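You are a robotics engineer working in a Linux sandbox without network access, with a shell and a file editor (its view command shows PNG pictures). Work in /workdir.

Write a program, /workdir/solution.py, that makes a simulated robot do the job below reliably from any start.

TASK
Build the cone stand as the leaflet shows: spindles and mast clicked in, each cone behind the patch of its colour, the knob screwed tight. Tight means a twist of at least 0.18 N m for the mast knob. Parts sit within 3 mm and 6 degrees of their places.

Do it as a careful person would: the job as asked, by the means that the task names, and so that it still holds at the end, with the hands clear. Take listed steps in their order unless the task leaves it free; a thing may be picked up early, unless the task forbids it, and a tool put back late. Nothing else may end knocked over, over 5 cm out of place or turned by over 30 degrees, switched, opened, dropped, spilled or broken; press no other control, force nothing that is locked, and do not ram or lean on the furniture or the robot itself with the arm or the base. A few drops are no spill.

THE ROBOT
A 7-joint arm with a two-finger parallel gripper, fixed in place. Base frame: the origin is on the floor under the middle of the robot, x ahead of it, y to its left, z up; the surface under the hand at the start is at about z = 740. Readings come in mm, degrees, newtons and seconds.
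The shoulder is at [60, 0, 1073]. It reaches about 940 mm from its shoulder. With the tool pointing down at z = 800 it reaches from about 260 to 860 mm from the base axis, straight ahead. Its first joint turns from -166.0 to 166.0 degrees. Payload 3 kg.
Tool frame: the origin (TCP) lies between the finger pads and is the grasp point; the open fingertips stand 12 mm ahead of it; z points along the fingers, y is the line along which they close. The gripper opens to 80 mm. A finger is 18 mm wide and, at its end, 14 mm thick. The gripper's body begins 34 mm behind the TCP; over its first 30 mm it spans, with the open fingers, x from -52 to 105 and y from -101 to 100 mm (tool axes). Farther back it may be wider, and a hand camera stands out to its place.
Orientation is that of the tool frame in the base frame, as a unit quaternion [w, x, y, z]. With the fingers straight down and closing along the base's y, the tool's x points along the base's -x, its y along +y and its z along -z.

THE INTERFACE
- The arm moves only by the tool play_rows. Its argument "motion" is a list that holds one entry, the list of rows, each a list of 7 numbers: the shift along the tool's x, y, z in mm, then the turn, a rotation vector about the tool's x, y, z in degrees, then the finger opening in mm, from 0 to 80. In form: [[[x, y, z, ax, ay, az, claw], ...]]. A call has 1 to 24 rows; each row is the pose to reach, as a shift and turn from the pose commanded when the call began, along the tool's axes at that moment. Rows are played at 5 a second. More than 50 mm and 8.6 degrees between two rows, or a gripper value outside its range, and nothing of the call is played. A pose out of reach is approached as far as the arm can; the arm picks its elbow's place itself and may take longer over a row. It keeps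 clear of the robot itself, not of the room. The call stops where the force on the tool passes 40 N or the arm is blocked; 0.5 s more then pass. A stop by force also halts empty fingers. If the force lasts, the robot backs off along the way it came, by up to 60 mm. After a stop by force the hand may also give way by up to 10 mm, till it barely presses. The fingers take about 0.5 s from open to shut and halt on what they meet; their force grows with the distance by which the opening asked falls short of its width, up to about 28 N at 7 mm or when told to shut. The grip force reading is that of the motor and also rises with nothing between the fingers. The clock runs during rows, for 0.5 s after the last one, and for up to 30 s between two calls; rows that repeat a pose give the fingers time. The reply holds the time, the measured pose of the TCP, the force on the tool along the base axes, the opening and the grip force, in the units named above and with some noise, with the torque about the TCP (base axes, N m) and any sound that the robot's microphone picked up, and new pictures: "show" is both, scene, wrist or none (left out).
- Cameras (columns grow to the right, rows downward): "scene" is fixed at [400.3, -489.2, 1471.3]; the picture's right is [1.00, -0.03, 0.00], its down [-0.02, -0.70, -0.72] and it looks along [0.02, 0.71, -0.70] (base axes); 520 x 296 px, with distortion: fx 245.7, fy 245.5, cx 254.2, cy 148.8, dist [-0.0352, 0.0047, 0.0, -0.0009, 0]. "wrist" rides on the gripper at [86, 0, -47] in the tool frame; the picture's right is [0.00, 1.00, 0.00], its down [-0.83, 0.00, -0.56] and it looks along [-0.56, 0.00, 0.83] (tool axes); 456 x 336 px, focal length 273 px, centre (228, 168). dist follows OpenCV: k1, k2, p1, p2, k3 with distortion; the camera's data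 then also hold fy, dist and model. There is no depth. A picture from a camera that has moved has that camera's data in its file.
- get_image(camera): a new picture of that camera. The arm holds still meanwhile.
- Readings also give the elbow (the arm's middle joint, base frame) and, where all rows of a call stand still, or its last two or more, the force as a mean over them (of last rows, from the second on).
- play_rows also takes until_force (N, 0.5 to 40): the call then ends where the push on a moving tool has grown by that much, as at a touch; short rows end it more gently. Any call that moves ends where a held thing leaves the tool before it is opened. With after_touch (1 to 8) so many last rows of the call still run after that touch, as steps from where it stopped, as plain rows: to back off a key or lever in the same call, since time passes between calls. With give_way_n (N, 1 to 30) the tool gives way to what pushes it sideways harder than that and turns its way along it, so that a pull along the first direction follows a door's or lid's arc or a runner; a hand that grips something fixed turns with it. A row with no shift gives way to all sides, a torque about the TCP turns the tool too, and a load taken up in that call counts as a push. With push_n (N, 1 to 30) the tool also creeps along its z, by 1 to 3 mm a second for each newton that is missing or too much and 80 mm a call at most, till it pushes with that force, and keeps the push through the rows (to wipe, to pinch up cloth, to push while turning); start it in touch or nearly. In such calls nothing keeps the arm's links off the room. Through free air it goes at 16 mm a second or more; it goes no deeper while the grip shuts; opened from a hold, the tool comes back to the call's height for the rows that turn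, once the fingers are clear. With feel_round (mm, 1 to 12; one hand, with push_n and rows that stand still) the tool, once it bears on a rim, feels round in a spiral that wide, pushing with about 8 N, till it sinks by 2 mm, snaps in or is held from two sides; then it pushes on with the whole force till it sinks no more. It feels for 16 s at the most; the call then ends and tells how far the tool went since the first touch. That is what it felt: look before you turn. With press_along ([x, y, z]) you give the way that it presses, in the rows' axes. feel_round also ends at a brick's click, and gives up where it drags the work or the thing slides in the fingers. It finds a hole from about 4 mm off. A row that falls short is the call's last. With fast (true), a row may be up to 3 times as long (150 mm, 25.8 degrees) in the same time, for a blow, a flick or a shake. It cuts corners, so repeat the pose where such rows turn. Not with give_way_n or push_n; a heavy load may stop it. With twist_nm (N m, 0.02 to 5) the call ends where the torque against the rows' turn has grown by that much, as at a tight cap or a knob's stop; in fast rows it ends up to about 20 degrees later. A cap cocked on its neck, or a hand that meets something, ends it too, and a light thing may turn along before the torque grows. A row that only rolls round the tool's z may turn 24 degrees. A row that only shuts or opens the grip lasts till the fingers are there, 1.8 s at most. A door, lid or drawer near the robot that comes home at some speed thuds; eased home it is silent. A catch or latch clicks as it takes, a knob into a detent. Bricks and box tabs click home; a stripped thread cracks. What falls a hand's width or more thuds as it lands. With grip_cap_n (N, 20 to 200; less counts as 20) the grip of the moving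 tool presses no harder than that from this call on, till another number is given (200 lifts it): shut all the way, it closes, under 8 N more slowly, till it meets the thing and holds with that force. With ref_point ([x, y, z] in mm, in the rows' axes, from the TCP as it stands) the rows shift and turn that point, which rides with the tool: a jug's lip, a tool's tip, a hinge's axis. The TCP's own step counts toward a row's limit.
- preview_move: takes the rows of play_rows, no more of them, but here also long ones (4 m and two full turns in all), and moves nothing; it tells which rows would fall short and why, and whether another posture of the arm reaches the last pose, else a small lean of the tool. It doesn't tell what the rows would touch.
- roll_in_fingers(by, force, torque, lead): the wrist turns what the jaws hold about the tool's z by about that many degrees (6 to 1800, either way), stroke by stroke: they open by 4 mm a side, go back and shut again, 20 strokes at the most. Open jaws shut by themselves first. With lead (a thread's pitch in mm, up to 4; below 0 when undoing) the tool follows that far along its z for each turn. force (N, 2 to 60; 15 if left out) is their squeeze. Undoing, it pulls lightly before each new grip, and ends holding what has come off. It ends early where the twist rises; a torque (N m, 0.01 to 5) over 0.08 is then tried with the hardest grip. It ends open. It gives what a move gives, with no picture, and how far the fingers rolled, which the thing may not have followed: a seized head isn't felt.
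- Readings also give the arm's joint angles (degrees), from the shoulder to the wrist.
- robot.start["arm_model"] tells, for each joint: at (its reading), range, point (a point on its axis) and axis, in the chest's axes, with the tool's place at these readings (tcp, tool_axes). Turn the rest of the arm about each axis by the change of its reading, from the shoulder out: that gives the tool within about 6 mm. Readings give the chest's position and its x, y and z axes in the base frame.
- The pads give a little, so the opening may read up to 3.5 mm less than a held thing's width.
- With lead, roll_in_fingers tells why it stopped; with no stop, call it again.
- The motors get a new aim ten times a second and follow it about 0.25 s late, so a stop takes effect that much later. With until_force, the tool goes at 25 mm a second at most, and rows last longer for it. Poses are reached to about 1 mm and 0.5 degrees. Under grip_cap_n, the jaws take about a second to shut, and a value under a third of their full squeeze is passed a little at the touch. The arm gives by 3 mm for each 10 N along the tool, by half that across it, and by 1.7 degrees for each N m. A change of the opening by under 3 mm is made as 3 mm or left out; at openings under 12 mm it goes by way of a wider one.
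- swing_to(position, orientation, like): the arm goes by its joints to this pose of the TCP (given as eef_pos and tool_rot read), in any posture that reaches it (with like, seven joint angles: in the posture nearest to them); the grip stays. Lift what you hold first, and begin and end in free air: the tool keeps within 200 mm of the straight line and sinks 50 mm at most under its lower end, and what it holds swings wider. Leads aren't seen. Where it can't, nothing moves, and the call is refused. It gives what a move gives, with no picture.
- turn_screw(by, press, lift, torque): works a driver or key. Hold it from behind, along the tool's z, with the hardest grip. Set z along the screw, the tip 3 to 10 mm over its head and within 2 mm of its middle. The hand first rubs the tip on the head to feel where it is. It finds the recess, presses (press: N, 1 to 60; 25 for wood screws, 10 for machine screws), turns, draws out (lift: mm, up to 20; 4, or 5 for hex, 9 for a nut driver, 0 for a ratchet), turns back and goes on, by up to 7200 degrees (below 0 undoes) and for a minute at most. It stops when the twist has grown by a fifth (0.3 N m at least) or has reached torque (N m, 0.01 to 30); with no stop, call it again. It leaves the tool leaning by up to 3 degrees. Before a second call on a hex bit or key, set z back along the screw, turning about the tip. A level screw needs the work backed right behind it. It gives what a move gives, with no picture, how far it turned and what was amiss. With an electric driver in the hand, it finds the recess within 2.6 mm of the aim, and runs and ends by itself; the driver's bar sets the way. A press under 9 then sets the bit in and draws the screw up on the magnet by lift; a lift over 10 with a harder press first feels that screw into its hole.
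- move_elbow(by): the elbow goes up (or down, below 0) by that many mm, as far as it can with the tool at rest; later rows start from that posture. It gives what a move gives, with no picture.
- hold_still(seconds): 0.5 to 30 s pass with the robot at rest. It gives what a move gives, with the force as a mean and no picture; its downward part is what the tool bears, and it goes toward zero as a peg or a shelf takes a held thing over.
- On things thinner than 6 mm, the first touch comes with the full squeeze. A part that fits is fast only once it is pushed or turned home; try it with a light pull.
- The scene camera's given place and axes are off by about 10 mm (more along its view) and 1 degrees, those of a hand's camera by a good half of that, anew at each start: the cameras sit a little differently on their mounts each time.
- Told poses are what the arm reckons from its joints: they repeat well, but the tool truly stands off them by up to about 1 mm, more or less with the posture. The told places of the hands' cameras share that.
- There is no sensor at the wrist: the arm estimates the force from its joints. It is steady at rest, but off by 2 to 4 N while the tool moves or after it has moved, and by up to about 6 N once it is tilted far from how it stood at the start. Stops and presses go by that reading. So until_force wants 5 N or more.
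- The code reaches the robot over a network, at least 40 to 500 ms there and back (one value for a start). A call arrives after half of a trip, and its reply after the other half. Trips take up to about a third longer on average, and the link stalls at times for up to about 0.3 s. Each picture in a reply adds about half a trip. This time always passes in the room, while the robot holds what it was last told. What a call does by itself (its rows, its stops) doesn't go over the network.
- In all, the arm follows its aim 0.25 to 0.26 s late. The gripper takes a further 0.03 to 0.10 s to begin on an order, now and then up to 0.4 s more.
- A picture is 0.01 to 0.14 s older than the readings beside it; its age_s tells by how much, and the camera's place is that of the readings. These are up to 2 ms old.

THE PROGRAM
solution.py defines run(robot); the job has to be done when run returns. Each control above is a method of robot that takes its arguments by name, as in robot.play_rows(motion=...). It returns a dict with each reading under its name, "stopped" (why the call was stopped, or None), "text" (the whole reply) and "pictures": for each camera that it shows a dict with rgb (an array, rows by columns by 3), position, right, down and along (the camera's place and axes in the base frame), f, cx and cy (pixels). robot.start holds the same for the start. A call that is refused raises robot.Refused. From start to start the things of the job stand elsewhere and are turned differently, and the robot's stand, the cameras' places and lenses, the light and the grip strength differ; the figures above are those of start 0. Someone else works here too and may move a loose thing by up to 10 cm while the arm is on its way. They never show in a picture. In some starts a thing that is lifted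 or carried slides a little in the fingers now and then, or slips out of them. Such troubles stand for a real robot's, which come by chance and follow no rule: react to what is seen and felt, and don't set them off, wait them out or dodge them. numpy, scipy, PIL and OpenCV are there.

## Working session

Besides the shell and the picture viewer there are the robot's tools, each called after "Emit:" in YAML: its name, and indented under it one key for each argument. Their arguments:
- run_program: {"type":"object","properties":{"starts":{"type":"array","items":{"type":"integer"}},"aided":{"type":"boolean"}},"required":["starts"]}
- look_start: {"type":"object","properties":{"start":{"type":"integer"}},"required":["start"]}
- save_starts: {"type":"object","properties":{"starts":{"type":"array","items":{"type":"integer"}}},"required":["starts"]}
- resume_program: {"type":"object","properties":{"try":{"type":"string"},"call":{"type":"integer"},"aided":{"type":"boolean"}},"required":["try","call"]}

Start 0 reads:
t: 0.0
eef_pos: [404.8, 267.5, 1069.2]
tool_rot: [0.0, 0.0, 1.0, 0.0]
wrist_force: [0.0, 0.0, 0.0]
ft_torque: [0.0, 0.0, 0.0]
finger_gap: 79.9
grip_force: 0.0
joint angles: [35.8, -19.0, 1.9, 139.3, 0.7, 59.7, 37.2]
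elbow: [37.9, -12.1, 1399.0]
chest position: [0.1, -0.2, 1072.9]
chest axes: [[1.0, 0.0002, 0.0], [-0.0002, 1.0, 0.0], [0.0, 0.0, 1.0]]
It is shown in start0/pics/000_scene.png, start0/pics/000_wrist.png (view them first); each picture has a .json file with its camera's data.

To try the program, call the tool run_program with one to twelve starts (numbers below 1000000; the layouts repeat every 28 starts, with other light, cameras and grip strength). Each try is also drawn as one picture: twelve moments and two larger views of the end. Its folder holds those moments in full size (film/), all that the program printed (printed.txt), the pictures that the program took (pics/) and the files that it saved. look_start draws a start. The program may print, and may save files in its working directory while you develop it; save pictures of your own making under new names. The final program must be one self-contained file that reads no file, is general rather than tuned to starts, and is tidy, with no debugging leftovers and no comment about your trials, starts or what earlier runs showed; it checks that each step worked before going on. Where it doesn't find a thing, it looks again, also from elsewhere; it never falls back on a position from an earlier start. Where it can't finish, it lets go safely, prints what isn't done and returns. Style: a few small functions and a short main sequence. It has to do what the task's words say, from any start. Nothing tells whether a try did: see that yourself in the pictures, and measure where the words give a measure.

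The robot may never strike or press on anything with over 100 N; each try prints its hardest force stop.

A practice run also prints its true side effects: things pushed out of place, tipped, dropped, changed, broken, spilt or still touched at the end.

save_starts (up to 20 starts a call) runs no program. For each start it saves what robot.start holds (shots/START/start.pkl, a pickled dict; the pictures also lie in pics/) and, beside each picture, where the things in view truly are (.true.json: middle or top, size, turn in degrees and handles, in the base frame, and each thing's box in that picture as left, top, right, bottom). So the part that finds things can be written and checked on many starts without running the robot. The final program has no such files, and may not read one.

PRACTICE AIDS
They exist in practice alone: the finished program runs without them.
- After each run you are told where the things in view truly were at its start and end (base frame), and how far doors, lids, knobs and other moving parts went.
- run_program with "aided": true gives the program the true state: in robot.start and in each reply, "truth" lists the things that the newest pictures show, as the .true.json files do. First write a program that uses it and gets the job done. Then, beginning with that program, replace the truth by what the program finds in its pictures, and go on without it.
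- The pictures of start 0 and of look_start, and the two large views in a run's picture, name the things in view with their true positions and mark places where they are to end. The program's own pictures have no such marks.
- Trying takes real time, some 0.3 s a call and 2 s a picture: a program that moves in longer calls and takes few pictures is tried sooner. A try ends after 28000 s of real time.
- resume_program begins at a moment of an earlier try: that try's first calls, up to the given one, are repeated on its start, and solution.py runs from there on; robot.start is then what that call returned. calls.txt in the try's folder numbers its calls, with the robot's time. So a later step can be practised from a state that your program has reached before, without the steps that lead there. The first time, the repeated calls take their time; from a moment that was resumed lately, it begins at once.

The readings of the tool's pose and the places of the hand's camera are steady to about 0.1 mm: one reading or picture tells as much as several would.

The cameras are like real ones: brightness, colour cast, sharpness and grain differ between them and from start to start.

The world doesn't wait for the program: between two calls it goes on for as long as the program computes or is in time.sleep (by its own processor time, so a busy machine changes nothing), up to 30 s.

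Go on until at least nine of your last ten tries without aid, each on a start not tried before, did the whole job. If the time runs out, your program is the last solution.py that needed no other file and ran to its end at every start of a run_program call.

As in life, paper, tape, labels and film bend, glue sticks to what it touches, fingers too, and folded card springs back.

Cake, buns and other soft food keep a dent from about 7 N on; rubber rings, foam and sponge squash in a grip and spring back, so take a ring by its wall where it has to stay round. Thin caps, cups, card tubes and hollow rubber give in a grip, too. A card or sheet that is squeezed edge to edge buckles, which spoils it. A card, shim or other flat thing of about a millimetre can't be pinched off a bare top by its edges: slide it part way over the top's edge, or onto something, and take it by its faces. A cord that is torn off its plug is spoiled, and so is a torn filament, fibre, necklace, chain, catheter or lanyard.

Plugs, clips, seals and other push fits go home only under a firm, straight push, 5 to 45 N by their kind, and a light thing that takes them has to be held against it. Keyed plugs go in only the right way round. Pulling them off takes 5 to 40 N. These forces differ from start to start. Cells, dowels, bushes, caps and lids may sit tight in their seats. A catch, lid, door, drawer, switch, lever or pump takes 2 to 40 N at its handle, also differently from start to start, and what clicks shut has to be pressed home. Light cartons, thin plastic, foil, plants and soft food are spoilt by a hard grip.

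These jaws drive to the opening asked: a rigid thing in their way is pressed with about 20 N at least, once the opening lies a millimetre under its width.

```bash
cd /workdir; ls -laR . | head -50; cat start0/pics/*.json; nproc; python3 -c "import cv2, scipy, numpy; print(cv2.__version__, scipy.__version__, numpy.__version__)"
```

```text
.:
total 16
drwxr-xr-x  4 agent agent 4096 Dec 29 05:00 .
drwxr-xr-x 22 root  root  4096 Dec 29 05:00 ..
drwxr-xr-x  2 agent agent 4096 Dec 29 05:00 pics
drwxr-xr-x  3 agent agent 4096 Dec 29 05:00 start0

./pics:
total 8
drwxr-xr-x 2 agent agent 4096 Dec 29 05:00 .
drwxr-xr-x 4 agent agent 4096 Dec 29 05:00 ..

./start0:
total 12
drwxr-xr-x 3 agent agent 4096 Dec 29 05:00 .
drwxr-xr-x 4 agent agent 4096 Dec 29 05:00 ..
drwxr-xr-x 2 agent agent 4096 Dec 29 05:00 pics

./start0/pics:
total 472
drwxr-xr-x 2 agent agent   4096 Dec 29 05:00 .
drwxr-xr-x 3 agent agent   4096 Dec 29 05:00 ..
-rw-r--r-- 1 agent agent    272 Jan  1  1970 000_scene.json
-rw-r--r-- 1 agent agent 245459 Jan  1  1970 000_scene.png
-rw-r--r-- 1 agent agent    192 Jan  1  1970 000_wrist.json
-rw-r--r-- 1 agent agent 219978 Jan  1  1970 000_wrist.png
{"position": [400.3, -489.2, 1471.3], "right": [0.9996, -0.029, 0.0], "down": [-0.0202, -0.6986, -0.7152], "along": [0.0207, 0.7149, -0.6989], "f": 245.7, "cx": 254.2, "cy": 148.8, "fy": 245.5, "dist": [-0.0352, 0.0047, 0.0, -0.0009, 0], "model": "radial", "age_s": 0.033}{"position": [318.6, 267.4, 1117.5], "right": [-0.0007, 1.0, -0.0001], "down": [0.827, 0.0006, 0.5621], "along": [0.5621, 0.0003, -0.827], "f": 273.3, "cx": 228.0, "cy": 168.0, "age_s": 0.022}2
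4.12.0 1.16.1 2.3.5
```

View /workdir/start0/pics/000_scene.png

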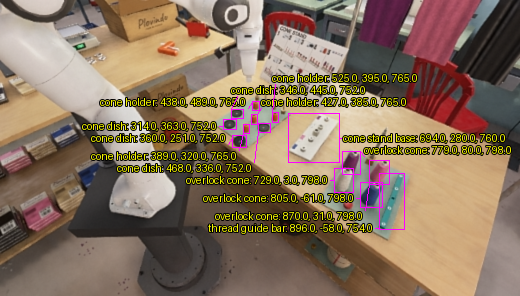

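View /workdir/start0/pics/000_wrist.png

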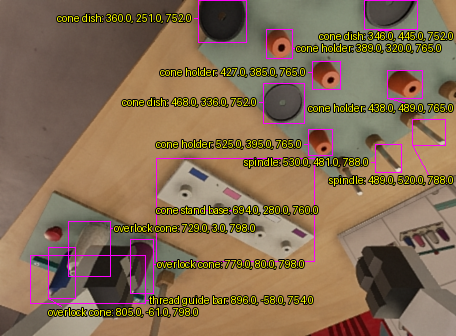

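Emit:
save_starts:
  starts: [0,1,2,3,4,5,6,7,8,9,10,11,12,13]

```text
shots/0: start.pkl, pics/000_scene.true.json, pics/000_wrist.true.json
shots/1: start.pkl, pics/000_scene.true.json, pics/000_wrist.true.json
shots/2: start.pkl, pics/000_scene.true.json, pics/000_wrist.true.json
shots/3: start.pkl, pics/000_scene.true.json, pics/000_wrist.true.json
shots/4: start.pkl, pics/000_scene.true.json, pics/000_wrist.true.json
shots/5: start.pkl, pics/000_scene.true.json, pics/000_wrist.true.json
shots/6: start.pkl, pics/000_scene.true.json, pics/000_wrist.true.json
shots/7: start.pkl, pics/000_scene.true.json, pics/000_wrist.true.json
shots/8: start.pkl, pics/000_scene.true.json, pics/000_wrist.true.json
shots/9: start.pkl, pics/000_scene.true.json, pics/000_wrist.true.json
shots/10: start.pkl, pics/000_scene.true.json, pics/000_wrist.true.json
shots/11: start.pkl, pics/000_scene.true.json, pics/000_wrist.true.json
shots/12: start.pkl, pics/000_scene.true.json, pics/000_wrist.true.json
shots/13: start.pkl, pics/000_scene.true.json, pics/000_wrist.true.json
```

Emit:
look_start:
  start: 1

```text
t: 0.0
eef_pos: [434.0, 216.9, 1027.7]
tool_rot: [0.0, 0.0, 1.0, 0.0]
wrist_force: [0.0, 0.0, 0.0]
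ft_torque: [0.0, 0.0, 0.0]
finger_gap: 79.9
grip_force: 0.2
joint angles: [28.7, -16.8, 1.3, 143.7, 0.5, 53.0, 29.7]
elbow: [47.9, -3.9, 1399.0]
chest position: [-0.0, 0.0, 1072.9]
chest axes: [[1.0, 0.0002, 0.0], [-0.0002, 1.0, 0.0], [0.0, 0.0, 1.0]]
pictures: runs/002_start1/pics/000_scene.png, runs/002_start1/pics/000_wrist.png
```

```bash
cd /workdir; ls -R shots/0 runs; cat shots/0/pics/*.true.json; python3 -c "
import pickle
s=pickle.load(open('shots/0/start.pkl','rb'))
for k,v in s.items():
    if k!='pictures': print(k,':',v)
for k,v in s['pictures'].items():
    print(k,{a:(b if a!='rgb' else b.shape) for a,b in v.items()})
"
```

```text
runs:
002_start1

runs/002_start1:
pics

runs/002_start1/pics:
000_scene.json
000_scene.png
000_wrist.json
000_wrist.png

shots/0:
pics
start.pkl

shots/0/pics:
000_scene.json
000_scene.png
000_scene.true.json
000_wrist.json
000_wrist.png
000_wrist.true.json
{"time_s": 0.0, "things": [{"name": "cone stand base", "centre": [694.0, 280.0, 760.0], "size": [304.0, 100.0, 40.0], "yaw": -127.0, "tilt": 0, "foot_top_z": [740.0, 780.0], "box": [288, 113, 339, 162]}, {"name": "cone dish", "centre": [314.0, 363.0, 752.0], "size": [56.0, 56.0, 9.0], "yaw": -44.0, "tilt": 0, "foot_top_z": [748.0, 757.0], "box": [223, 119, 236, 129]}, {"name": "cone holder", "centre": [427.0, 385.0, 765.0], "size": [29.0, 28.0, 35.0], "yaw": -51.0, "tilt": 0, "foot_top_z": [748.0, 783.0], "box": [251, 114, 257, 124]}, {"name": "overlock cone", "centre": [779.0, 80.0, 798.0], "size": [52.0, 49.0, 100.0], "yaw": -144.0, "tilt": 0, "foot_top_z": [748.0, 848.0], "box": [342, 151, 360, 174]}, {"name": "cone dish", "centre": [360.0, 251.0, 752.0], "size": [56.0, 56.0, 9.0], "yaw": 133.0, "tilt": 16, "foot_top_z": [739.0, 764.0], "box": [232, 135, 246, 147]}, {"name":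 "cone holder", "centre": [438.0, 489.0, 765.0], "size": [29.0, 28.0, 35.0], "yaw": -173.0, "tilt": 0, "foot_top_z": [748.0, 783.0], "box": [252, 101, 259, 110]}, {"name": "overlock cone", "centre": [729.0, 3.0, 798.0], "size": [52.0, 49.0, 100.0], "yaw": 145.0, "tilt": 0, "foot_top_z": [748.0, 848.0], "box": [334, 168, 353, 192]}, {"name": "cone dish", "centre": [346.0, 445.0, 752.0], "size": [56.0, 56.0, 9.0], "yaw": 21.0, "tilt": 0, "foot_top_z": [748.0, 757.0], "box": [231, 109, 243, 118]}, {"name": "cone holder", "centre": [389.0, 320.0, 765.0], "size": [29.0, 28.0, 35.0], "yaw": 53.0, "tilt": 0, "foot_top_z": [748.0, 783.0], "box": [243, 124, 249, 133]}, {"name": "overlock cone", "centre": [870.0, 31.0, 798.0], "size": [52.0, 49.0, 100.0], "yaw": -37.0, "tilt": 0, "foot_top_z": [748.0, 848.0], "box": [369, 160, 389, 184]}, {"name": "cone dish", "centre": [468.0, 336.0, 752.0], "size": [56.0, 56.0, 9.0], "yaw": -147.0, "tilt": 0, "foot_top_z": [748.0, 757.0], "box": [258, 123, 270, 132]}, {"name": "cone holder", "centre": [525.0, 395.0, 765.0], "size": [29.0, 28.0, 35.0], "yaw": -44.0, "tilt": 0, "foot_top_z": [748.0, 783.0], "box": [272, 112, 278, 122]}, {"name": "overlock cone", "centre": [805.0, -61.0, 798.0], "size": [52.0, 49.0, 100.0], "yaw": 65.0, "tilt": 0, "foot_top_z": [748.0, 848.0], "box": [360, 182, 382, 207]}, {"name": "thread guide bar", "centre": [896.0, -58.0, 754.0], "size": [260.0, 18.0, 12.0], "yaw": 53.0, "tilt": 0, "foot_top_z": [748.0, 760.0], "box": [379, 173, 404, 229]}, {"name": "spindle", "centre": [489.0, 520.0, 788.0], "size": [8.0, 8.0, 80.0], "yaw": -44.0, "tilt": 0, "foot_top_z": [748.0, 828.0]}, {"name": "spindle", "centre": [530.0, 481.0, 788.0], "size": [8.0, 8.0, 80.0], "yaw": -44.0, "tilt": 0, "foot_top_z": [748.0, 828.0]}]}{"time_s":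 0.0, "things": [{"name": "cone stand base", "centre": [694.0, 280.0, 760.0], "size": [304.0, 100.0, 40.0], "yaw": -127.0, "tilt": 0, "foot_top_z": [740.0, 780.0], "box": [156, 158, 314, 261]}, {"name": "cone dish", "centre": [314.0, 363.0, 752.0], "size": [56.0, 56.0, 9.0], "yaw": -44.0, "tilt": 0, "foot_top_z": [748.0, 757.0]}, {"name": "cone holder", "centre": [427.0, 385.0, 765.0], "size": [29.0, 28.0, 35.0], "yaw": -51.0, "tilt": 0, "foot_top_z": [748.0, 783.0], "box": [312, 61, 340, 89]}, {"name": "overlock cone", "centre": [779.0, 80.0, 798.0], "size": [52.0, 49.0, 100.0], "yaw": -144.0, "tilt": 0, "foot_top_z": [748.0, 848.0], "box": [130, 239, 153, 293]}, {"name": "cone dish", "centre": [360.0, 251.0, 752.0], "size": [56.0, 56.0, 9.0], "yaw": 133.0, "tilt": 16, "foot_top_z": [739.0, 764.0], "box": [198, 0, 246, 42]}, {"name": "cone holder", "centre": [438.0, 489.0, 765.0], "size": [29.0, 28.0, 35.0], "yaw": -173.0, "tilt": 0, "foot_top_z": [748.0, 783.0], "box": [387, 70, 422, 98]}, {"name": "overlock cone", "centre": [729.0, 3.0, 798.0], "size": [52.0, 49.0, 100.0], "yaw": 145.0, "tilt": 0, "foot_top_z": [748.0, 848.0], "box": [68, 221, 110, 276]}, {"name": "cone dish", "centre": [346.0, 445.0, 752.0], "size": [56.0, 56.0, 9.0], "yaw": 21.0, "tilt": 0, "foot_top_z": [748.0, 757.0], "box": [364, 0, 417, 29]}, {"name": "cone holder", "centre": [389.0, 320.0, 765.0], "size": [29.0, 28.0, 35.0], "yaw": 53.0, "tilt": 0, "foot_top_z": [748.0, 783.0], "box": [266, 29, 292, 58]}, {"name": "overlock cone", "centre": [870.0, 31.0, 798.0], "size": [52.0, 49.0, 100.0], "yaw": -37.0, "tilt": 0, "foot_top_z": [748.0, 848.0]}, {"name": "cone dish", "centre": [468.0, 336.0, 752.0], "size": [56.0, 56.0, 9.0], "yaw": -147.0, "tilt": 0, "foot_top_z": [748.0, 757.0], "box": [263,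 83, 304, 123]}, {"name": "cone holder", "centre": [525.0, 395.0, 765.0], "size": [29.0, 28.0, 35.0], "yaw": -44.0, "tilt": 0, "foot_top_z": [748.0, 783.0], "box": [308, 129, 332, 155]}, {"name": "overlock cone", "centre": [805.0, -61.0, 798.0], "size": [52.0, 49.0, 100.0], "yaw": 65.0, "tilt": 0, "foot_top_z": [748.0, 848.0], "box": [48, 247, 75, 298]}, {"name": "thread guide bar", "centre": [896.0, -58.0, 754.0], "size": [260.0, 18.0, 12.0], "yaw": 53.0, "tilt": 0, "foot_top_z": [748.0, 760.0], "box": [30, 255, 145, 303]}, {"name": "spindle", "centre": [489.0, 520.0, 788.0], "size": [8.0, 8.0, 80.0], "yaw": -44.0, "tilt": 0, "foot_top_z": [748.0, 828.0], "box": [412, 119, 445, 145]}, {"name": "spindle", "centre": [530.0, 481.0, 788.0], "size": [8.0, 8.0, 80.0], "yaw": -44.0, "tilt": 0, "foot_top_z": [748.0, 828.0], "box": [375, 144, 401, 172]}]}stopped : None
text : t: 0.0
eef_pos: [404.8, 267.5, 1069.2]
tool_rot: [0.0, 0.0, 1.0, 0.0]
wrist_force: [0.0, 0.0, 0.0]
ft_torque: [0.0, 0.0, 0.0]
finger_gap: 79.9
grip_force: 0.0
joint angles: [35.8, -19.0, 1.9, 139.3, 0.7, 59.7, 37.2]
elbow: [37.9, -12.1, 1399.0]
chest position: [0.1, -0.2, 1072.9]
chest axes: [[1.0, 0.0002, 0.0], [-0.0002, 1.0, 0.0], [0.0, 0.0, 1.0]]
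t : 0.0
eef_pos : [404.8, 267.5, 1069.2]
tool_rot : [0.0, 0.0, 1.0, 0.0]
wrist_force : [0.0, 0.0, 0.0]
ft_torque : [0.0, 0.0, 0.0]
finger_gap : 79.9
grip_force : 0.0
joint angles : [35.8, -19.0, 1.9, 139.3, 0.7, 59.7, 37.2]
elbow : [37.9, -12.1, 1399.0]
chest position : [0.1, -0.2, 1072.9]
chest axes : [[1.0, 0.0002, 0.0], [-0.0002, 1.0, 0.0], [0.0, 0.0, 1.0]]
arm_model : {'at': [35.78, -19.03, 1.88, 139.31, 0.71, 59.7, 37.17], 'range': [[-164.0, 164.0], [-99.0, 99.0], [-164.0, 164.0], [6.0, 174.0], [-164.0, 164.0], [-33.0, 179.0], [-209.0, 119.0]], 'point': [[60.0, 0.0, 0.0], [60.0, 0.0, 0.0], [-23.6, -60.2, 298.7], [38.1, -12.5, 325.6], [334.7, 213.9, 203.2], [334.7, 213.9, 203.2], [404.8, 267.2, 96.2]], 'axis': [[0.0, 0.0, 1.0], [-0.5847, 0.8113, 0.0], [-0.2645, -0.1906, 0.9453], [-0.6095, 0.7927, -0.0107], [0.6878, 0.522, -0.5044], [-0.6045, 0.7966, 0.0], [0.0002, 0.0002, -1.0]], 'slides': [False, False, False, False, False, False, False], 'tcp': [404.9, 267.2, -3.8], 'tool_axes': [[-1.0, -0.0005, -0.0002], [-0.0005, 1.0, 0.0001], [0.0002, 0.0002, -1.0]]}
scene {'position': array([ 400.3, -489.2, 1471.3]), 'right': array([ 0.9996, -0.029 ,  0.    ]), 'down': array([-0.0202, -0.6986, -0.7152]), 'along': array([ 0.0207,  0.7149, -0.6989]), 'f': 245.7, 'cx': 254.2, 'cy': 148.8, 'fy': 245.5, 'dist': array([-0.0352,  0.0047,  0.    , -0.0009,  0.    ]), 'model': 'radial', 'age_s': 0.033, 'rgb': (296, 520, 3)}
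wrist {'position': array([ 318.6,  267.4, 1117.5]), 'right': array([-7.e-04,  1.e+00, -1.e-04]), 'down': array([8.270e-01, 6.000e-04, 5.621e-01]), 'along': array([ 5.621e-01,  3.000e-04, -8.270e-01]), 'f': 273.3, 'cx': 228.0, 'cy': 168.0, 'age_s': 0.022, 'rgb': (336, 456, 3)}
```

View /workdir/runs/002_start1/pics/000_scene.png

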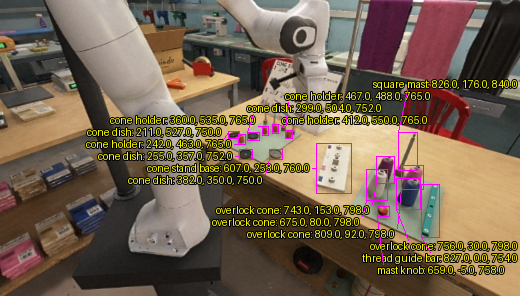

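```bash
cd /workdir; mkdir -p v; cat > mont.py <<'E'
import sys,cv2,numpy as np
def mont(files,out,cols=2,scale=2):
    ims=[cv2.imread(f) if isinstance(f,str) else f for f in files]
    ims=[cv2.resize(i,None,fx=scale,fy=scale,interpolation=cv2.INTER_CUBIC) for i in ims]
    h=max(i.shape[0] for i in ims);w=max(i.shape[1] for i in ims)
    rows=(len(ims)+cols-1)//cols
    M=np.zeros((rows*h,cols*w,3),np.uint8)
    for k,i in enumerate(ims):
        M[k//cols*h:k//cols*h+i.shape[0],k%cols*w:k%cols*w+i.shape[1]]=i
    cv2.imwrite(out,M)
if __name__=='__main__':
    mont(sys.argv[4:],sys.argv[1],int(sys.argv[2]),float(sys.argv[3]))
E
python3 mont.py v/a.png 1 3 shots/0/pics/000_scene.png
python3 mont.py v/b.png 3 1 shots/{0,1,2,3,4,5,6,7,8,9,10,11}/pics/000_scene.png
python3 mont.py v/c.png 4 1 shots/{0,1,2,3,4,5,6,7,8,9,10,11}/pics/000_wrist.png
```

```text
(no output)
```

View /workdir/v/a.png

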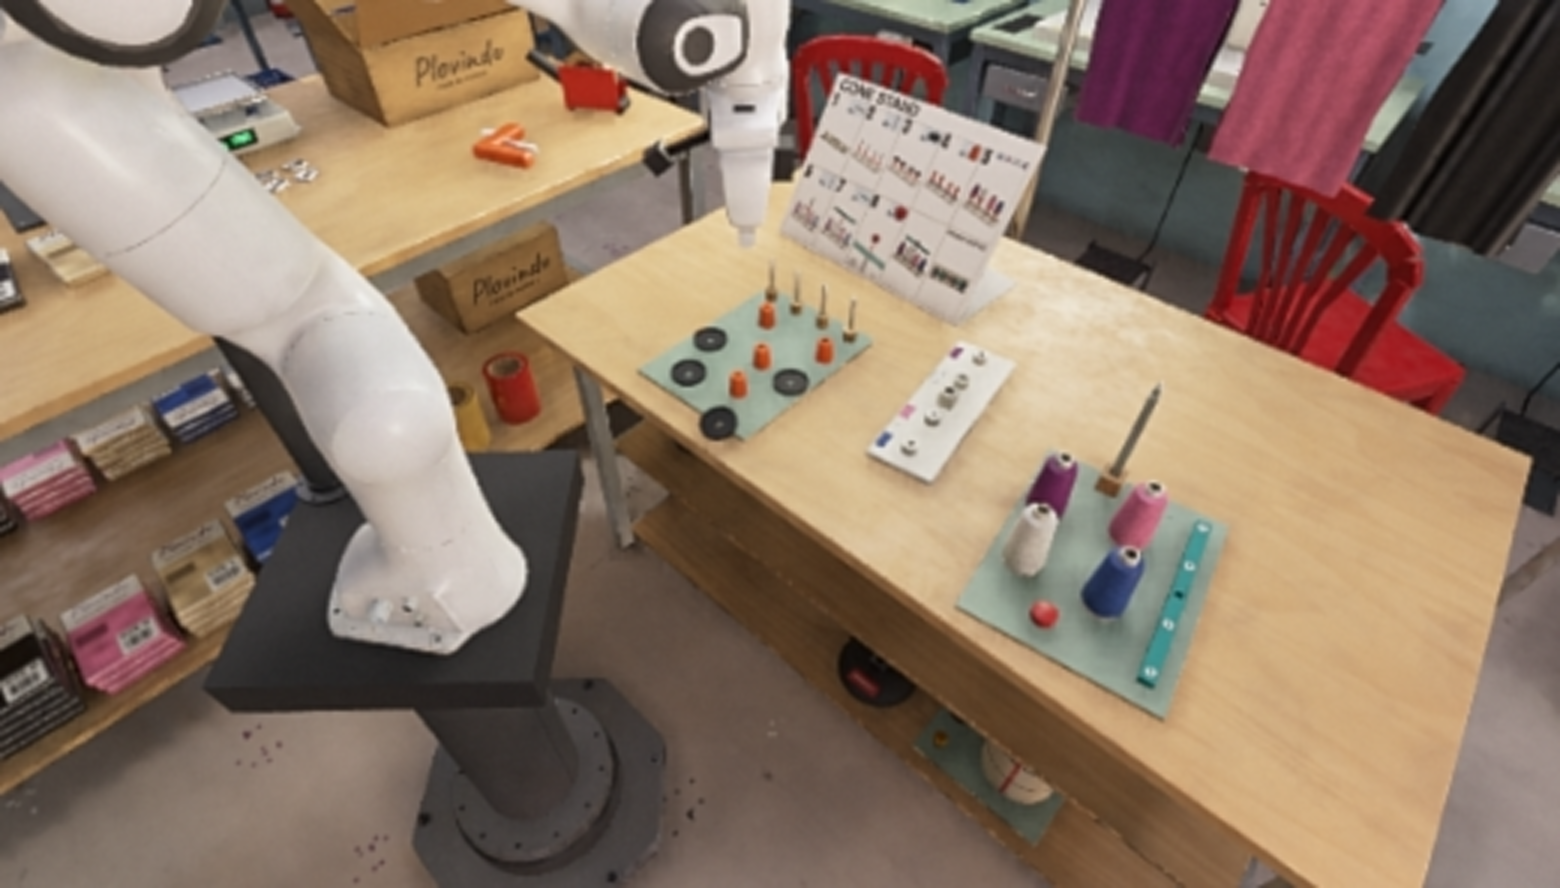

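View /workdir/v/b.png

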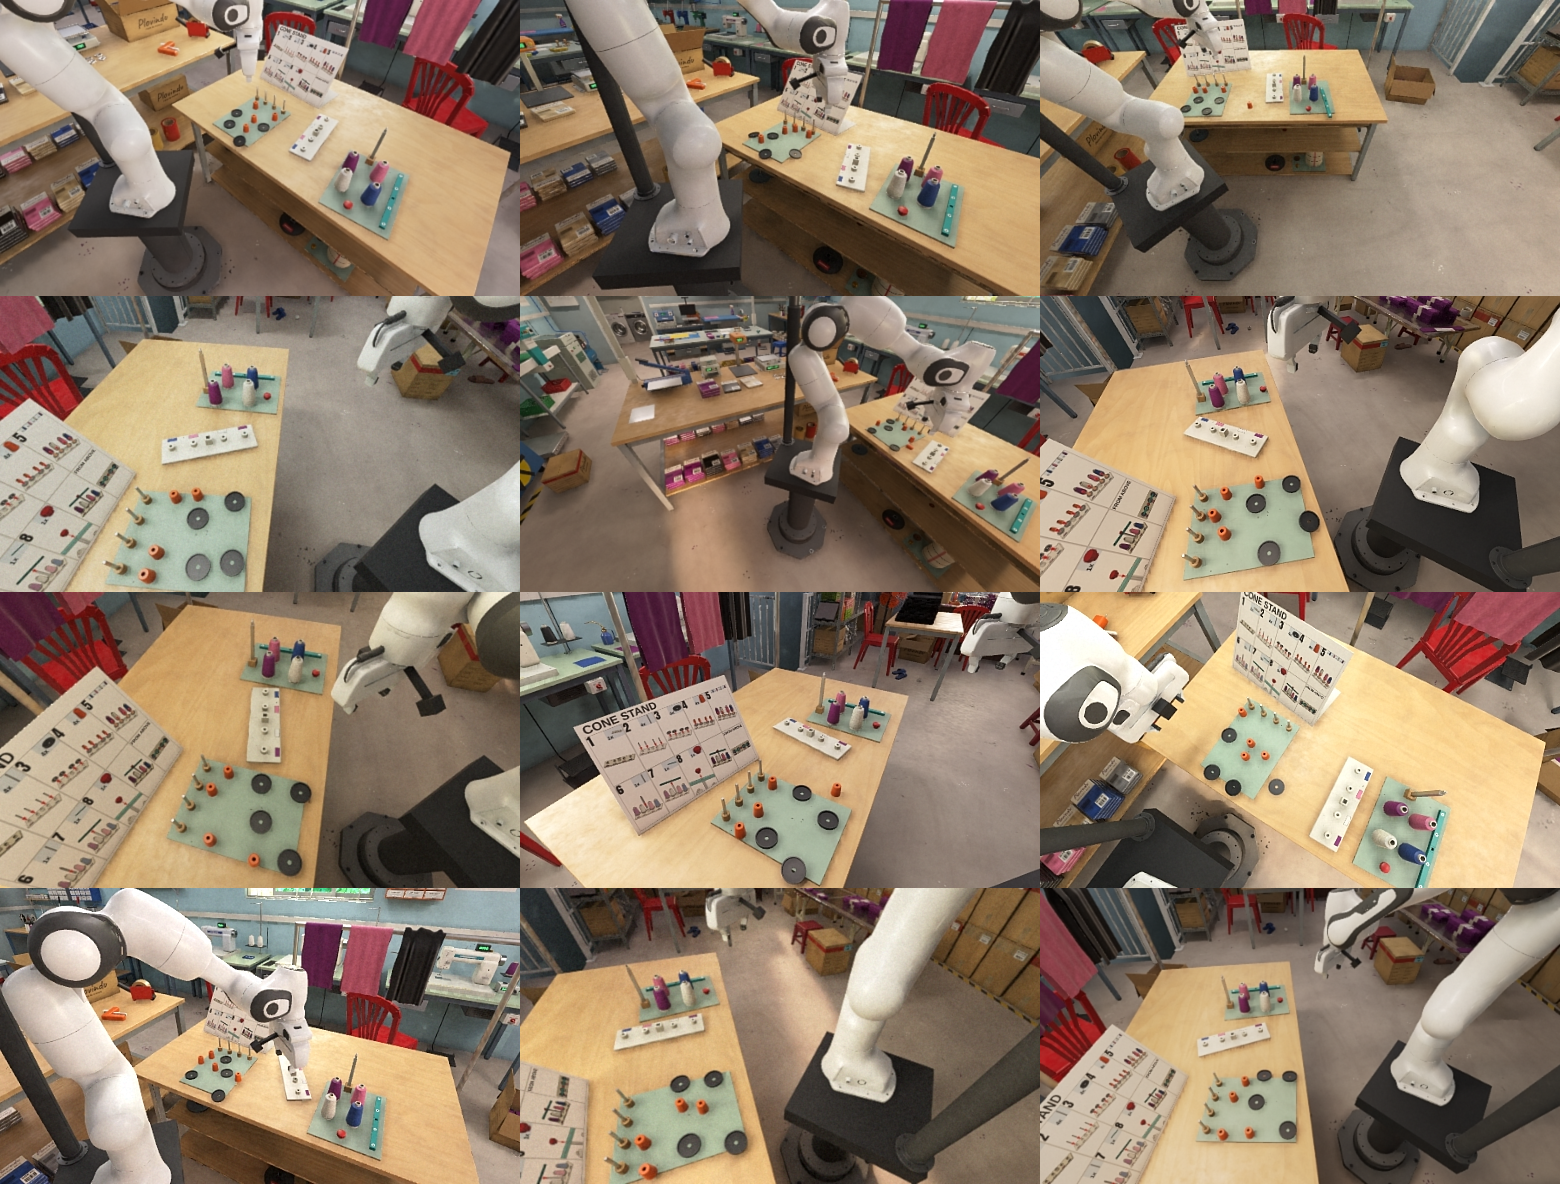

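View /workdir/v/c.png

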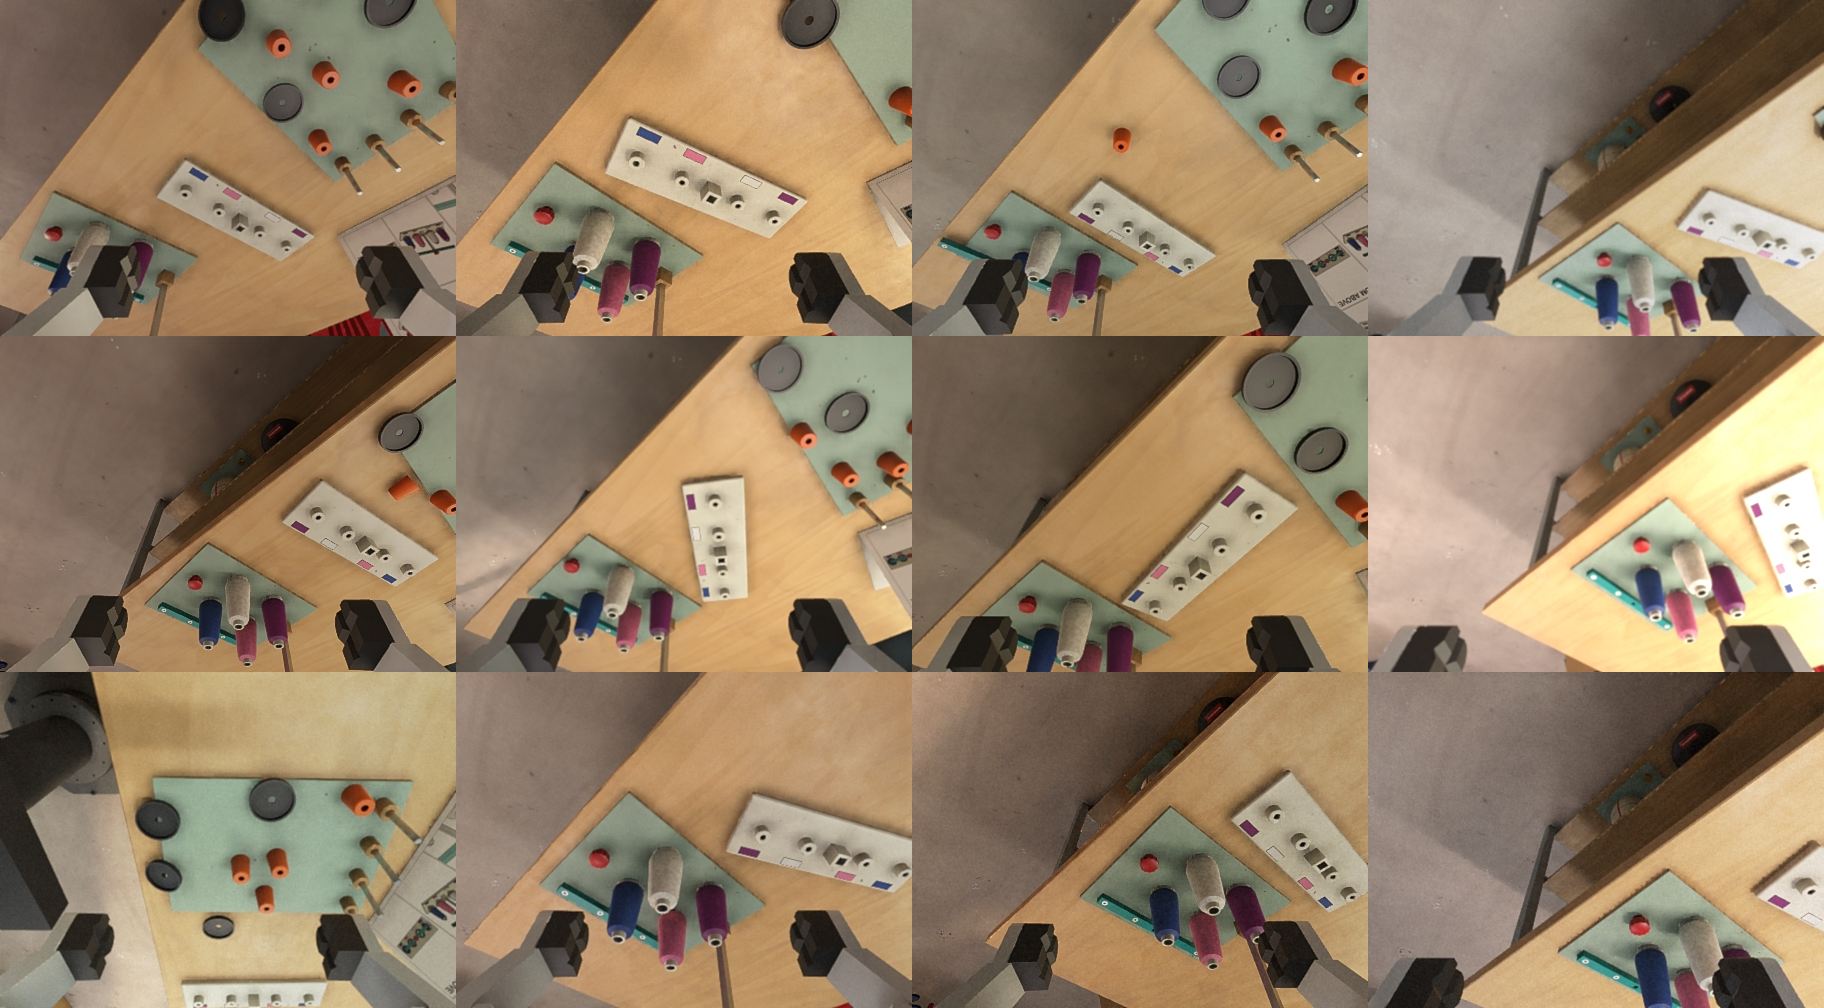

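Emit:
save_starts:
  starts: [14,15,16,17,18,19,20,21,22,23,24,25,26,27,28,29,32]

```text
shots/14: start.pkl, pics/000_scene.true.json, pics/000_wrist.true.json
shots/15: start.pkl, pics/000_scene.true.json, pics/000_wrist.true.json
shots/16: start.pkl, pics/000_scene.true.json, pics/000_wrist.true.json
shots/17: start.pkl, pics/000_scene.true.json, pics/000_wrist.true.json
shots/18: start.pkl, pics/000_scene.true.json, pics/000_wrist.true.json
shots/19: start.pkl, pics/000_scene.true.json, pics/000_wrist.true.json
shots/20: start.pkl, pics/000_scene.true.json, pics/000_wrist.true.json
shots/21: start.pkl, pics/000_scene.true.json, pics/000_wrist.true.json
shots/22: start.pkl, pics/000_scene.true.json, pics/000_wrist.true.json
shots/23: start.pkl, pics/000_scene.true.json, pics/000_wrist.true.json
shots/24: start.pkl, pics/000_scene.true.json, pics/000_wrist.true.json
shots/25: start.pkl, pics/000_scene.true.json, pics/000_wrist.true.json
shots/26: start.pkl, pics/000_scene.true.json, pics/000_wrist.true.json
shots/27: start.pkl, pics/000_scene.true.json, pics/000_wrist.true.json
shots/28: start.pkl, pics/000_scene.true.json, pics/000_wrist.true.json
shots/29: start.pkl, pics/000_scene.true.json, pics/000_wrist.true.json
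shots/32: start.pkl, pics/000_scene.true.json, pics/000_wrist.true.json
```

```bash
cd /workdir; cat > tab.py <<'E'
import json,pickle,glob,sys
import numpy as np
for s in map(int,sys.argv[1:]):
    st=pickle.load(open(f'shots/{s}/start.pkl','rb'))
    T={}
    for c in('scene','wrist'):
        for t in json.load(open(f'shots/{s}/pics/000_{c}.true.json'))['things']:
            T[(t['name'],tuple(t['centre']))]=t
    print('==',s,st['eef_pos'],st['tool_rot'])
    names=sorted(set(k[0] for k in T))
    for n in names:
        print('  ',n[-8:],' '.join(f"({t['centre'][0]:.0f},{t['centre'][1]:.0f},{t['centre'][2]:.0f}"+(f" y{t['yaw']:.0f}" if n in('cone stand base','thread guide bar','square mast') else '')+(f" T{t['tilt']}" if t['tilt'] else '')+')' for k,t in T.items() if k[0]==n))
E
python3 tab.py 0 1 2 3 4 5 6 7 8 9 10 11 12 13; python3 - <<'E'
import json,glob
S={}
for f in glob.glob('/workdir/shots/*/pics/*.true.json'):
    for t in json.load(open(f))['things']:
        S.setdefault(t['name'],set()).add((tuple(t['size']),tuple(k for k in t if k not in('name','centre','size','yaw','tilt','foot_top_z','box'))))
for k,v in S.items(): print(k,v)
E
```

```text
== 0 [404.8, 267.5, 1069.2] [0.0, 0.0, 1.0, 0.0]
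   one dish (314,363,752) (360,251,752 T16) (346,445,752) (468,336,752)
   e holder (427,385,765) (438,489,765) (389,320,765) (525,395,765)
   and base (694,280,760 y-127)
   ock cone (779,80,798) (729,3,798) (870,31,798) (805,-61,798)
   spindle (489,520,788) (530,481,788)
   uide bar (896,-58,754 y53)
== 1 [434.0, 216.9, 1027.7] [0.0, 0.0, 1.0, 0.0]
   one dish (211,527,750 T13) (255,357,752 T16) (299,504,752) (382,350,750 T13)
   e holder (412,550,765) (360,535,765) (242,463,765) (467,488,765)
   and base (607,258,760 y-118)
   ast knob (659,-5,758)
   ock cone (743,153,798) (675,80,798) (809,92,798) (756,30,798)
   are mast (826,176,840 y-43)
   uide bar (827,0,754 y47)
== 2 [408.6, 210.8, 1077.1] [0.0, 0.0, 1.0, 0.0]
   one dish (264,413,752) (335,310,752) (352,435,752) (432,343,752)
   e holder (381,521,765) (421,482,765) (525,183,757) (501,404,765)
   and base (740,224,760 y49)
   ock cone (809,103,798) (741,30,798) (875,41,798) (806,-32,798)
   spindle (507,489,788) (547,450,788)
   uide bar (838,-92,754 y51)
== 3 [389.7, 21.1, 1051.5] [0.001, 0.0, 1.0, 0.001]
   one dish (340,461,752) (462,374,752) (378,528,752) (479,476,752)
   e holder (534,447,765) (424,626,765) (459,591,765) (562,498,765)
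   and base (682,329,760 y67)
   ock cone (844,210,798) (769,109,798) (904,117,798) (834,46,798)
   spindle (473,671,788) (516,635,788)
   uide bar (919,26,754 y46)
== 4 [420.9, 78.1, 1074.3] [0.0, -0.002, 1.0, 0.0]
   one dish (339,448,752) (460,313,752) (446,513,752) (469,603,752)
   e holder (379,533,765 T2) (550,350,752 T95) (567,419,765) (547,535,765)
   and base (661,321,760 y57)
   ast knob (772,12,758)
   ock cone (843,176,798) (782,97,798) (914,120,798) (852,41,798)
   are mast (924,205,840 y-38)
   uide bar (939,30,754 y52)
== 5 [432.6, 113.3, 1084.6] [0.0, 0.0, 1.0, 0.0]
   one dish (303,308,751 T15) (401,235,752) (352,425,752) (456,337,752)
   e holder (527,424,765) (473,446,765) (483,282,765 T2) (544,359,765)
   and base (712,182,760 y9)
   ock cone (849,66,798) (776,-11,798) (893,-5,798) (852,-81,798)
   spindle (488,530,788) (523,487,788)
   uide bar (937,-103,754 y45)
== 6 [381.7, 299.7, 1009.3] [0.0, 0.0, 1.0, 0.0]
   one dish (226,555,752) (349,435,752) (337,565,752) (422,513,752)
   e holder (270,622,765 T2) (469,637,765) (358,691,765) (492,576,765)
   and base (604,392,760 y-32)
   ock cone (788,265,798) (718,194,798) (852,202,798) (794,128,798)
   spindle (418,740,788) (458,701,788)
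   uide bar (866,110,754 y45)
== 7 [518.4, -41.0, 1086.5] [0.0, 0.0, 1.0, 0.0]
   one dish (305,540,752 T17) (407,414,752) (397,581,752) (511,449,752)
   e holder (495,348,757) (475,586,765) (426,641,765) (561,525,765)
   and base (775,323,760 y34)
   ock cone (845,196,798) (788,124,798) (923,131,798) (852,60,798)
   spindle (481,671,788) (521,632,788)
   uide bar (937,39,754 y45)
== 8 [-156.9, 519.3, 995.7] [-0.001, 0.001, 1.0, 0.0]
   one dish (-69,437,752 T2) (25,432,752 T16) (-97,579,752) (150,511,744)
   e holder (-103,677,765) (-9,594,765) (1,544,765) (60,582,765)
   and base (369,584,760 y91)
   ock cone (515,644,798) (521,544,798) (605,648,798) (610,549,798)
   spindle (-90,715,788) (-34,715,788)
   uide bar (683,597,754 y93)
== 9 [515.0, 82.7, 1020.5] [-0.001, 0.0, 1.0, 0.0]
   one dish (247,441,752) (333,276,751 T15) (419,508,752) (398,405,752)
   e holder (303,526,765 T2) (435,349,765 T2) (358,553,765) (356,451,765)
   and base (674,301,760 y73)
   ast knob (684,-45,758)
   ock cone (764,123,798) (693,53,798) (827,60,798) (757,-11,798)
   are mast (848,143,840 y-45)
   uide bar (841,-32,754 y45)
== 10 [509.8, -106.7, 1042.3] [0.0, 0.0, 1.0, 0.0]
   one dish (224,354,752) (387,235,752) (318,413,752) (462,296,752 T1)
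   e holder (354,501,765 T2) (414,463,765) (351,324,765) (403,347,765)
   and base (688,163,760 y47)
   ock cone (773,62,798) (708,-14,798) (841,4,798) (777,-72,798)
   spindle (412,525,788) (453,487,788)
   uide bar (863,-86,754 y50)
== 11 [481.4, -59.7, 984.2] [0.0, 0.0, 1.0, 0.0]
   one dish (270,460,752) (396,308,751 T15) (472,365,750 T13) (414,458,752)
   e holder (411,601,765) (352,545,765) (484,498,765) (499,430,765)
   and base (706,316,760 y60)
   ock cone (804,164,798) (738,90,798) (871,105,798) (805,30,798)
   spindle (463,626,788) (498,582,788)
   uide bar (891,14,754 y48)
== 12 [437.0, -145.1, 1018.2] [0.0, 0.0, 1.0, 0.0]
   one dish (255,329,752) (324,276,752) (317,424,752) (393,331,752)
   e holder (403,260,765 T1) (398,425,765) (442,378,765) (481,353,765)
   and base (573,139,760 y90)
   ock cone (775,42,798) (701,-26,798) (836,-24,798) (762,-92,798)
   spindle (425,524,788) (460,481,788)
   uide bar (846,-116,754 y43)
== 13 [481.9, 56.8, 982.9] [0.0, 0.001, 1.0, 0.001]
   one dish (246,325,752) (357,199,752 T17) (320,384,752) (411,347,752)
   e holder (355,485,765) (387,458,765) (440,412,765) (508,388,765)
   and base (667,243,760 y-39)
   ock cone (788,53,798) (718,-18,798) (837,-14,798) (781,-81,798)
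   spindle (398,534,788) (440,498,788)
   uide bar (866,-103,754 y45)
cone stand base {((304.0, 100.0, 40.0), ())}
cone dish {((56.0, 56.0, 9.0), ())}
cone holder {((29.0, 28.0, 35.0), ())}
overlock cone {((52.0, 49.0, 100.0), ())}
thread guide bar {((260.0, 18.0, 12.0), ())}
spindle {((8.0, 8.0, 80.0), ())}
square mast {((12.0, 12.0, 185.0), ())}
mast knob {((30.0, 30.0, 21.0), ())}
```

```bash
cd /workdir; python3 tab.py 14 15 16 17 18 19 20 21 22 23 24 25 26 27 28 32
python3 mont.py v/b.png 4 0.9 shots/{12,13,14,15,16,17,18,19,20,21,22,23,24,25,26,27}/pics/000_scene.png
python3 mont.py v/c.png 4 1 shots/{12,13,14,15,16,17,18,19,20,21,22,23,24,25,26,27}/pics/000_wrist.png
```

```text
== 14 [384.0, 408.0, 1005.8] [0.001, 0.0, 1.0, 0.0]
   one dish (318,392,752) (379,338,752) (456,538,752) (469,405,752)
   e holder (341,493,765 T2) (515,368,765) (535,421,765) (623,420,752 T95)
   and base (739,266,760 y30)
   ock cone (861,124,798) (815,63,798) (923,58,798) (867,-2,798)
   spindle (482,600,788) (521,561,788)
   uide bar (935,-34,754 y43)
== 15 [466.1, 134.6, 1035.1] [0.0, 0.0, 1.0, 0.0]
   one dish (274,317,752) (322,225,752 T1) (370,356,752) (463,269,752)
   e holder (360,427,765) (410,445,765) (463,375,765) (519,312,765)
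   and base (655,90,760 y-137)
   ock cone (816,8,798) (750,-67,798) (883,-51,798) (818,-126,798)
   spindle (468,485,788) (503,441,788)
   uide bar (904,-142,754 y49)
== 16 [160.2, 484.3, 1039.1] [0.0, 0.0, 1.0, 0.0]
   one dish (172,377,752 T2) (305,312,752) (264,469,752) (330,417,752)
   e holder (392,482,765) (334,515,765) (444,385,752 T95) (388,321,752 T95)
   and base (515,266,760 y62)
   ock cone (718,124,798) (647,53,798) (781,60,798) (711,-10,798)
   spindle (340,600,788) (380,561,788)
   uide bar (841,33,754 y-133)
== 17 [402.9, 270.2, 993.8] [0.0, -0.001, 1.0, 0.0]
   one dish (340,408,752) (410,301,752) (368,506,752) (438,448,752)
   e holder (442,558,765) (488,520,765) (513,320,752 T95) (550,447,765)
   and base (727,316,760 y66)
   ock cone (859,129,798) (782,65,798) (920,70,798) (840,-4,798)
   spindle (469,608,788) (510,570,788)
   uide bar (923,-33,754 y40)
== 18 [478.9, 35.4, 1027.6] [0.0, -0.002, 1.0, -0.001]
   one dish (258,389,752) (377,288,752) (352,427,752) (421,370,752)
   e holder (401,514,765) (296,450,765) (527,351,752 T95) (453,316,765)
   and base (704,267,760 y-128)
   ock cone (795,103,798) (729,46,798) (855,41,798) (788,-22,798)
   spindle (415,566,788) (459,530,788)
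   uide bar (870,-51,754 y40)
== 19 [451.9, -152.5, 994.1] [0.0, 0.0, 1.0, 0.0]
   one dish (264,322,752) (356,206,752) (395,365,752) (433,299,752)
   e holder (514,375,765) (485,177,757) (513,291,765 T1) (541,332,765)
   and base (610,109,760 y-119)
   ock cone (807,27,798) (746,-53,798) (878,-28,798) (817,-108,798)
   spindle (446,494,788) (486,455,788)
   uide bar (904,-118,754 y52)
== 20 [238.3, 363.1, 999.8] [0.0, 0.0, 1.0, 0.0]
   one dish (181,465,752) (307,613,752 T17) (291,485,752) (363,441,752)
   e holder (245,541,765 T1) (379,571,765) (482,474,765) (417,358,752 T95)
   and base (592,268,760 y35)
   ock cone (724,154,798) (659,78,798) (792,95,798) (728,19,798)
   spindle (375,636,788) (415,596,788)
   uide bar (814,5,754 y50)
== 21 [444.9, 14.9, 1079.4] [-0.001, 0.002, 1.0, 0.0]
   one dish (333,516,749 T11) (351,409,752) (405,469,752) (469,405,752)
   e holder (454,549,765) (474,319,765 T2) (495,471,765) (548,397,765 T1)
   and base (677,267,760 y24)
   ock cone (835,127,798) (776,46,798) (908,74,798) (849,-7,798)
   spindle (482,600,788) (521,561,788)
   uide bar (936,-15,754 y54)
== 22 [176.7, 382.0, 1051.9] [-0.001, 0.0, 1.0, -0.001]
   one dish (297,496,752) (388,436,752) (453,492,752) (501,345,744)
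   e holder (373,593,765) (409,539,765) (507,559,765) (429,611,765)
   and base (762,292,760 y45)
   ock cone (832,206,798) (779,136,798) (914,134,798) (838,68,798)
   spindle (485,686,788) (521,643,788)
   uide bar (921,41,754 y41)
== 23 [135.9, 370.0, 1067.5] [0.0, 0.0, 1.0, -0.001]
   one dish (262,444,752) (312,368,751 T15) (343,495,752) (421,452,752)
   e holder (399,603,765) (457,322,757) (429,376,765 T2) (511,508,765)
   and base (665,351,760 y36)
   ock cone (792,150,798) (743,75,798) (877,91,798) (811,16,798)
   spindle (449,645,788) (485,603,788)
   uide bar (897,0,754 y49)
== 24 [284.1, 473.9, 1017.1] [-0.001, 0.0, 1.0, 0.001]
   one dish (263,488,751 T15) (357,446,752) (405,540,752) (469,476,752)
   e holder (493,595,765) (489,361,757) (510,424,765 T2) (423,622,765)
   and base (688,325,760 y-158)
   ock cone (835,207,798) (765,136,798) (899,143,798) (828,72,798)
   spindle (482,671,788) (521,631,788)
   uide bar (913,51,754 y45)
== 25 [459.9, -12.8, 1052.9] [0.0, 0.0, 1.0, 0.0]
   one dish (276,365,752) (342,284,752 T1) (354,462,752) (413,335,752)
   e holder (477,252,757) (399,532,765) (479,440,765) (519,400,765)
   and base (740,273,760 y34)
   ast knob (709,-51,758)
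   ock cone (796,105,798) (740,28,798) (861,43,798) (792,-29,798)
   are mast (879,127,840 y-43)
   uide bar (878,-48,754 y47)
== 26 [250.5, 396.3, 1089.5] [0.0, -0.001, 1.0, 0.0]
   one dish (321,463,752) (402,371,752) (370,573,752) (506,400,750 T12)
   e holder (434,649,765) (475,586,765) (515,546,765) (551,468,765 T2)
   and base (652,333,760 y68)
   ock cone (817,194,798) (769,125,798) (906,142,798) (834,62,798)
   spindle (481,671,788) (521,632,788)
   uide bar (922,56,754 y-130)
== 27 [228.9, 386.6, 994.7] [0.0, 0.0, 1.0, 0.0]
   one dish (343,336,752) (292,398,750 T12) (405,398,752) (438,265,752)
   e holder (388,468,765 T1) (576,381,765) (486,376,765) (508,305,765)
   and base (632,156,760 y-62)
   ock cone (857,56,798) (785,-13,798) (919,-10,798) (846,-79,798)
   spindle (481,530,788) (521,490,788)
   uide bar (931,-102,754 y43)
== 28 [443.5, 42.3, 1048.0] [0.0, 0.0, 1.0, 0.0]
   one dish (314,363,752) (361,251,752 T16) (346,445,752) (468,336,752)
   e holder (427,384,765) (438,489,765) (389,320,765) (525,395,765)
   and base (694,279,760 y-127)
   ock cone (779,80,798) (729,2,798) (870,31,798) (805,-61,798)
   spindle (449,559,788) (489,520,788)
   uide bar (896,-58,754 y53)
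== 32 [487.0, 106.4, 1031.0] [0.0, 0.0, 1.0, 0.0]
   one dish (339,448,752) (460,313,752) (446,513,752) (469,603,752)
   e holder (379,533,765 T2) (550,350,752 T95) (567,419,765) (547,535,765)
   and base (661,321,760 y57)
   ock cone (843,176,798) (782,97,798) (914,120,798) (852,41,798)
   spindle (517,636,788) (557,596,788)
   uide bar (939,30,754 y52)
```

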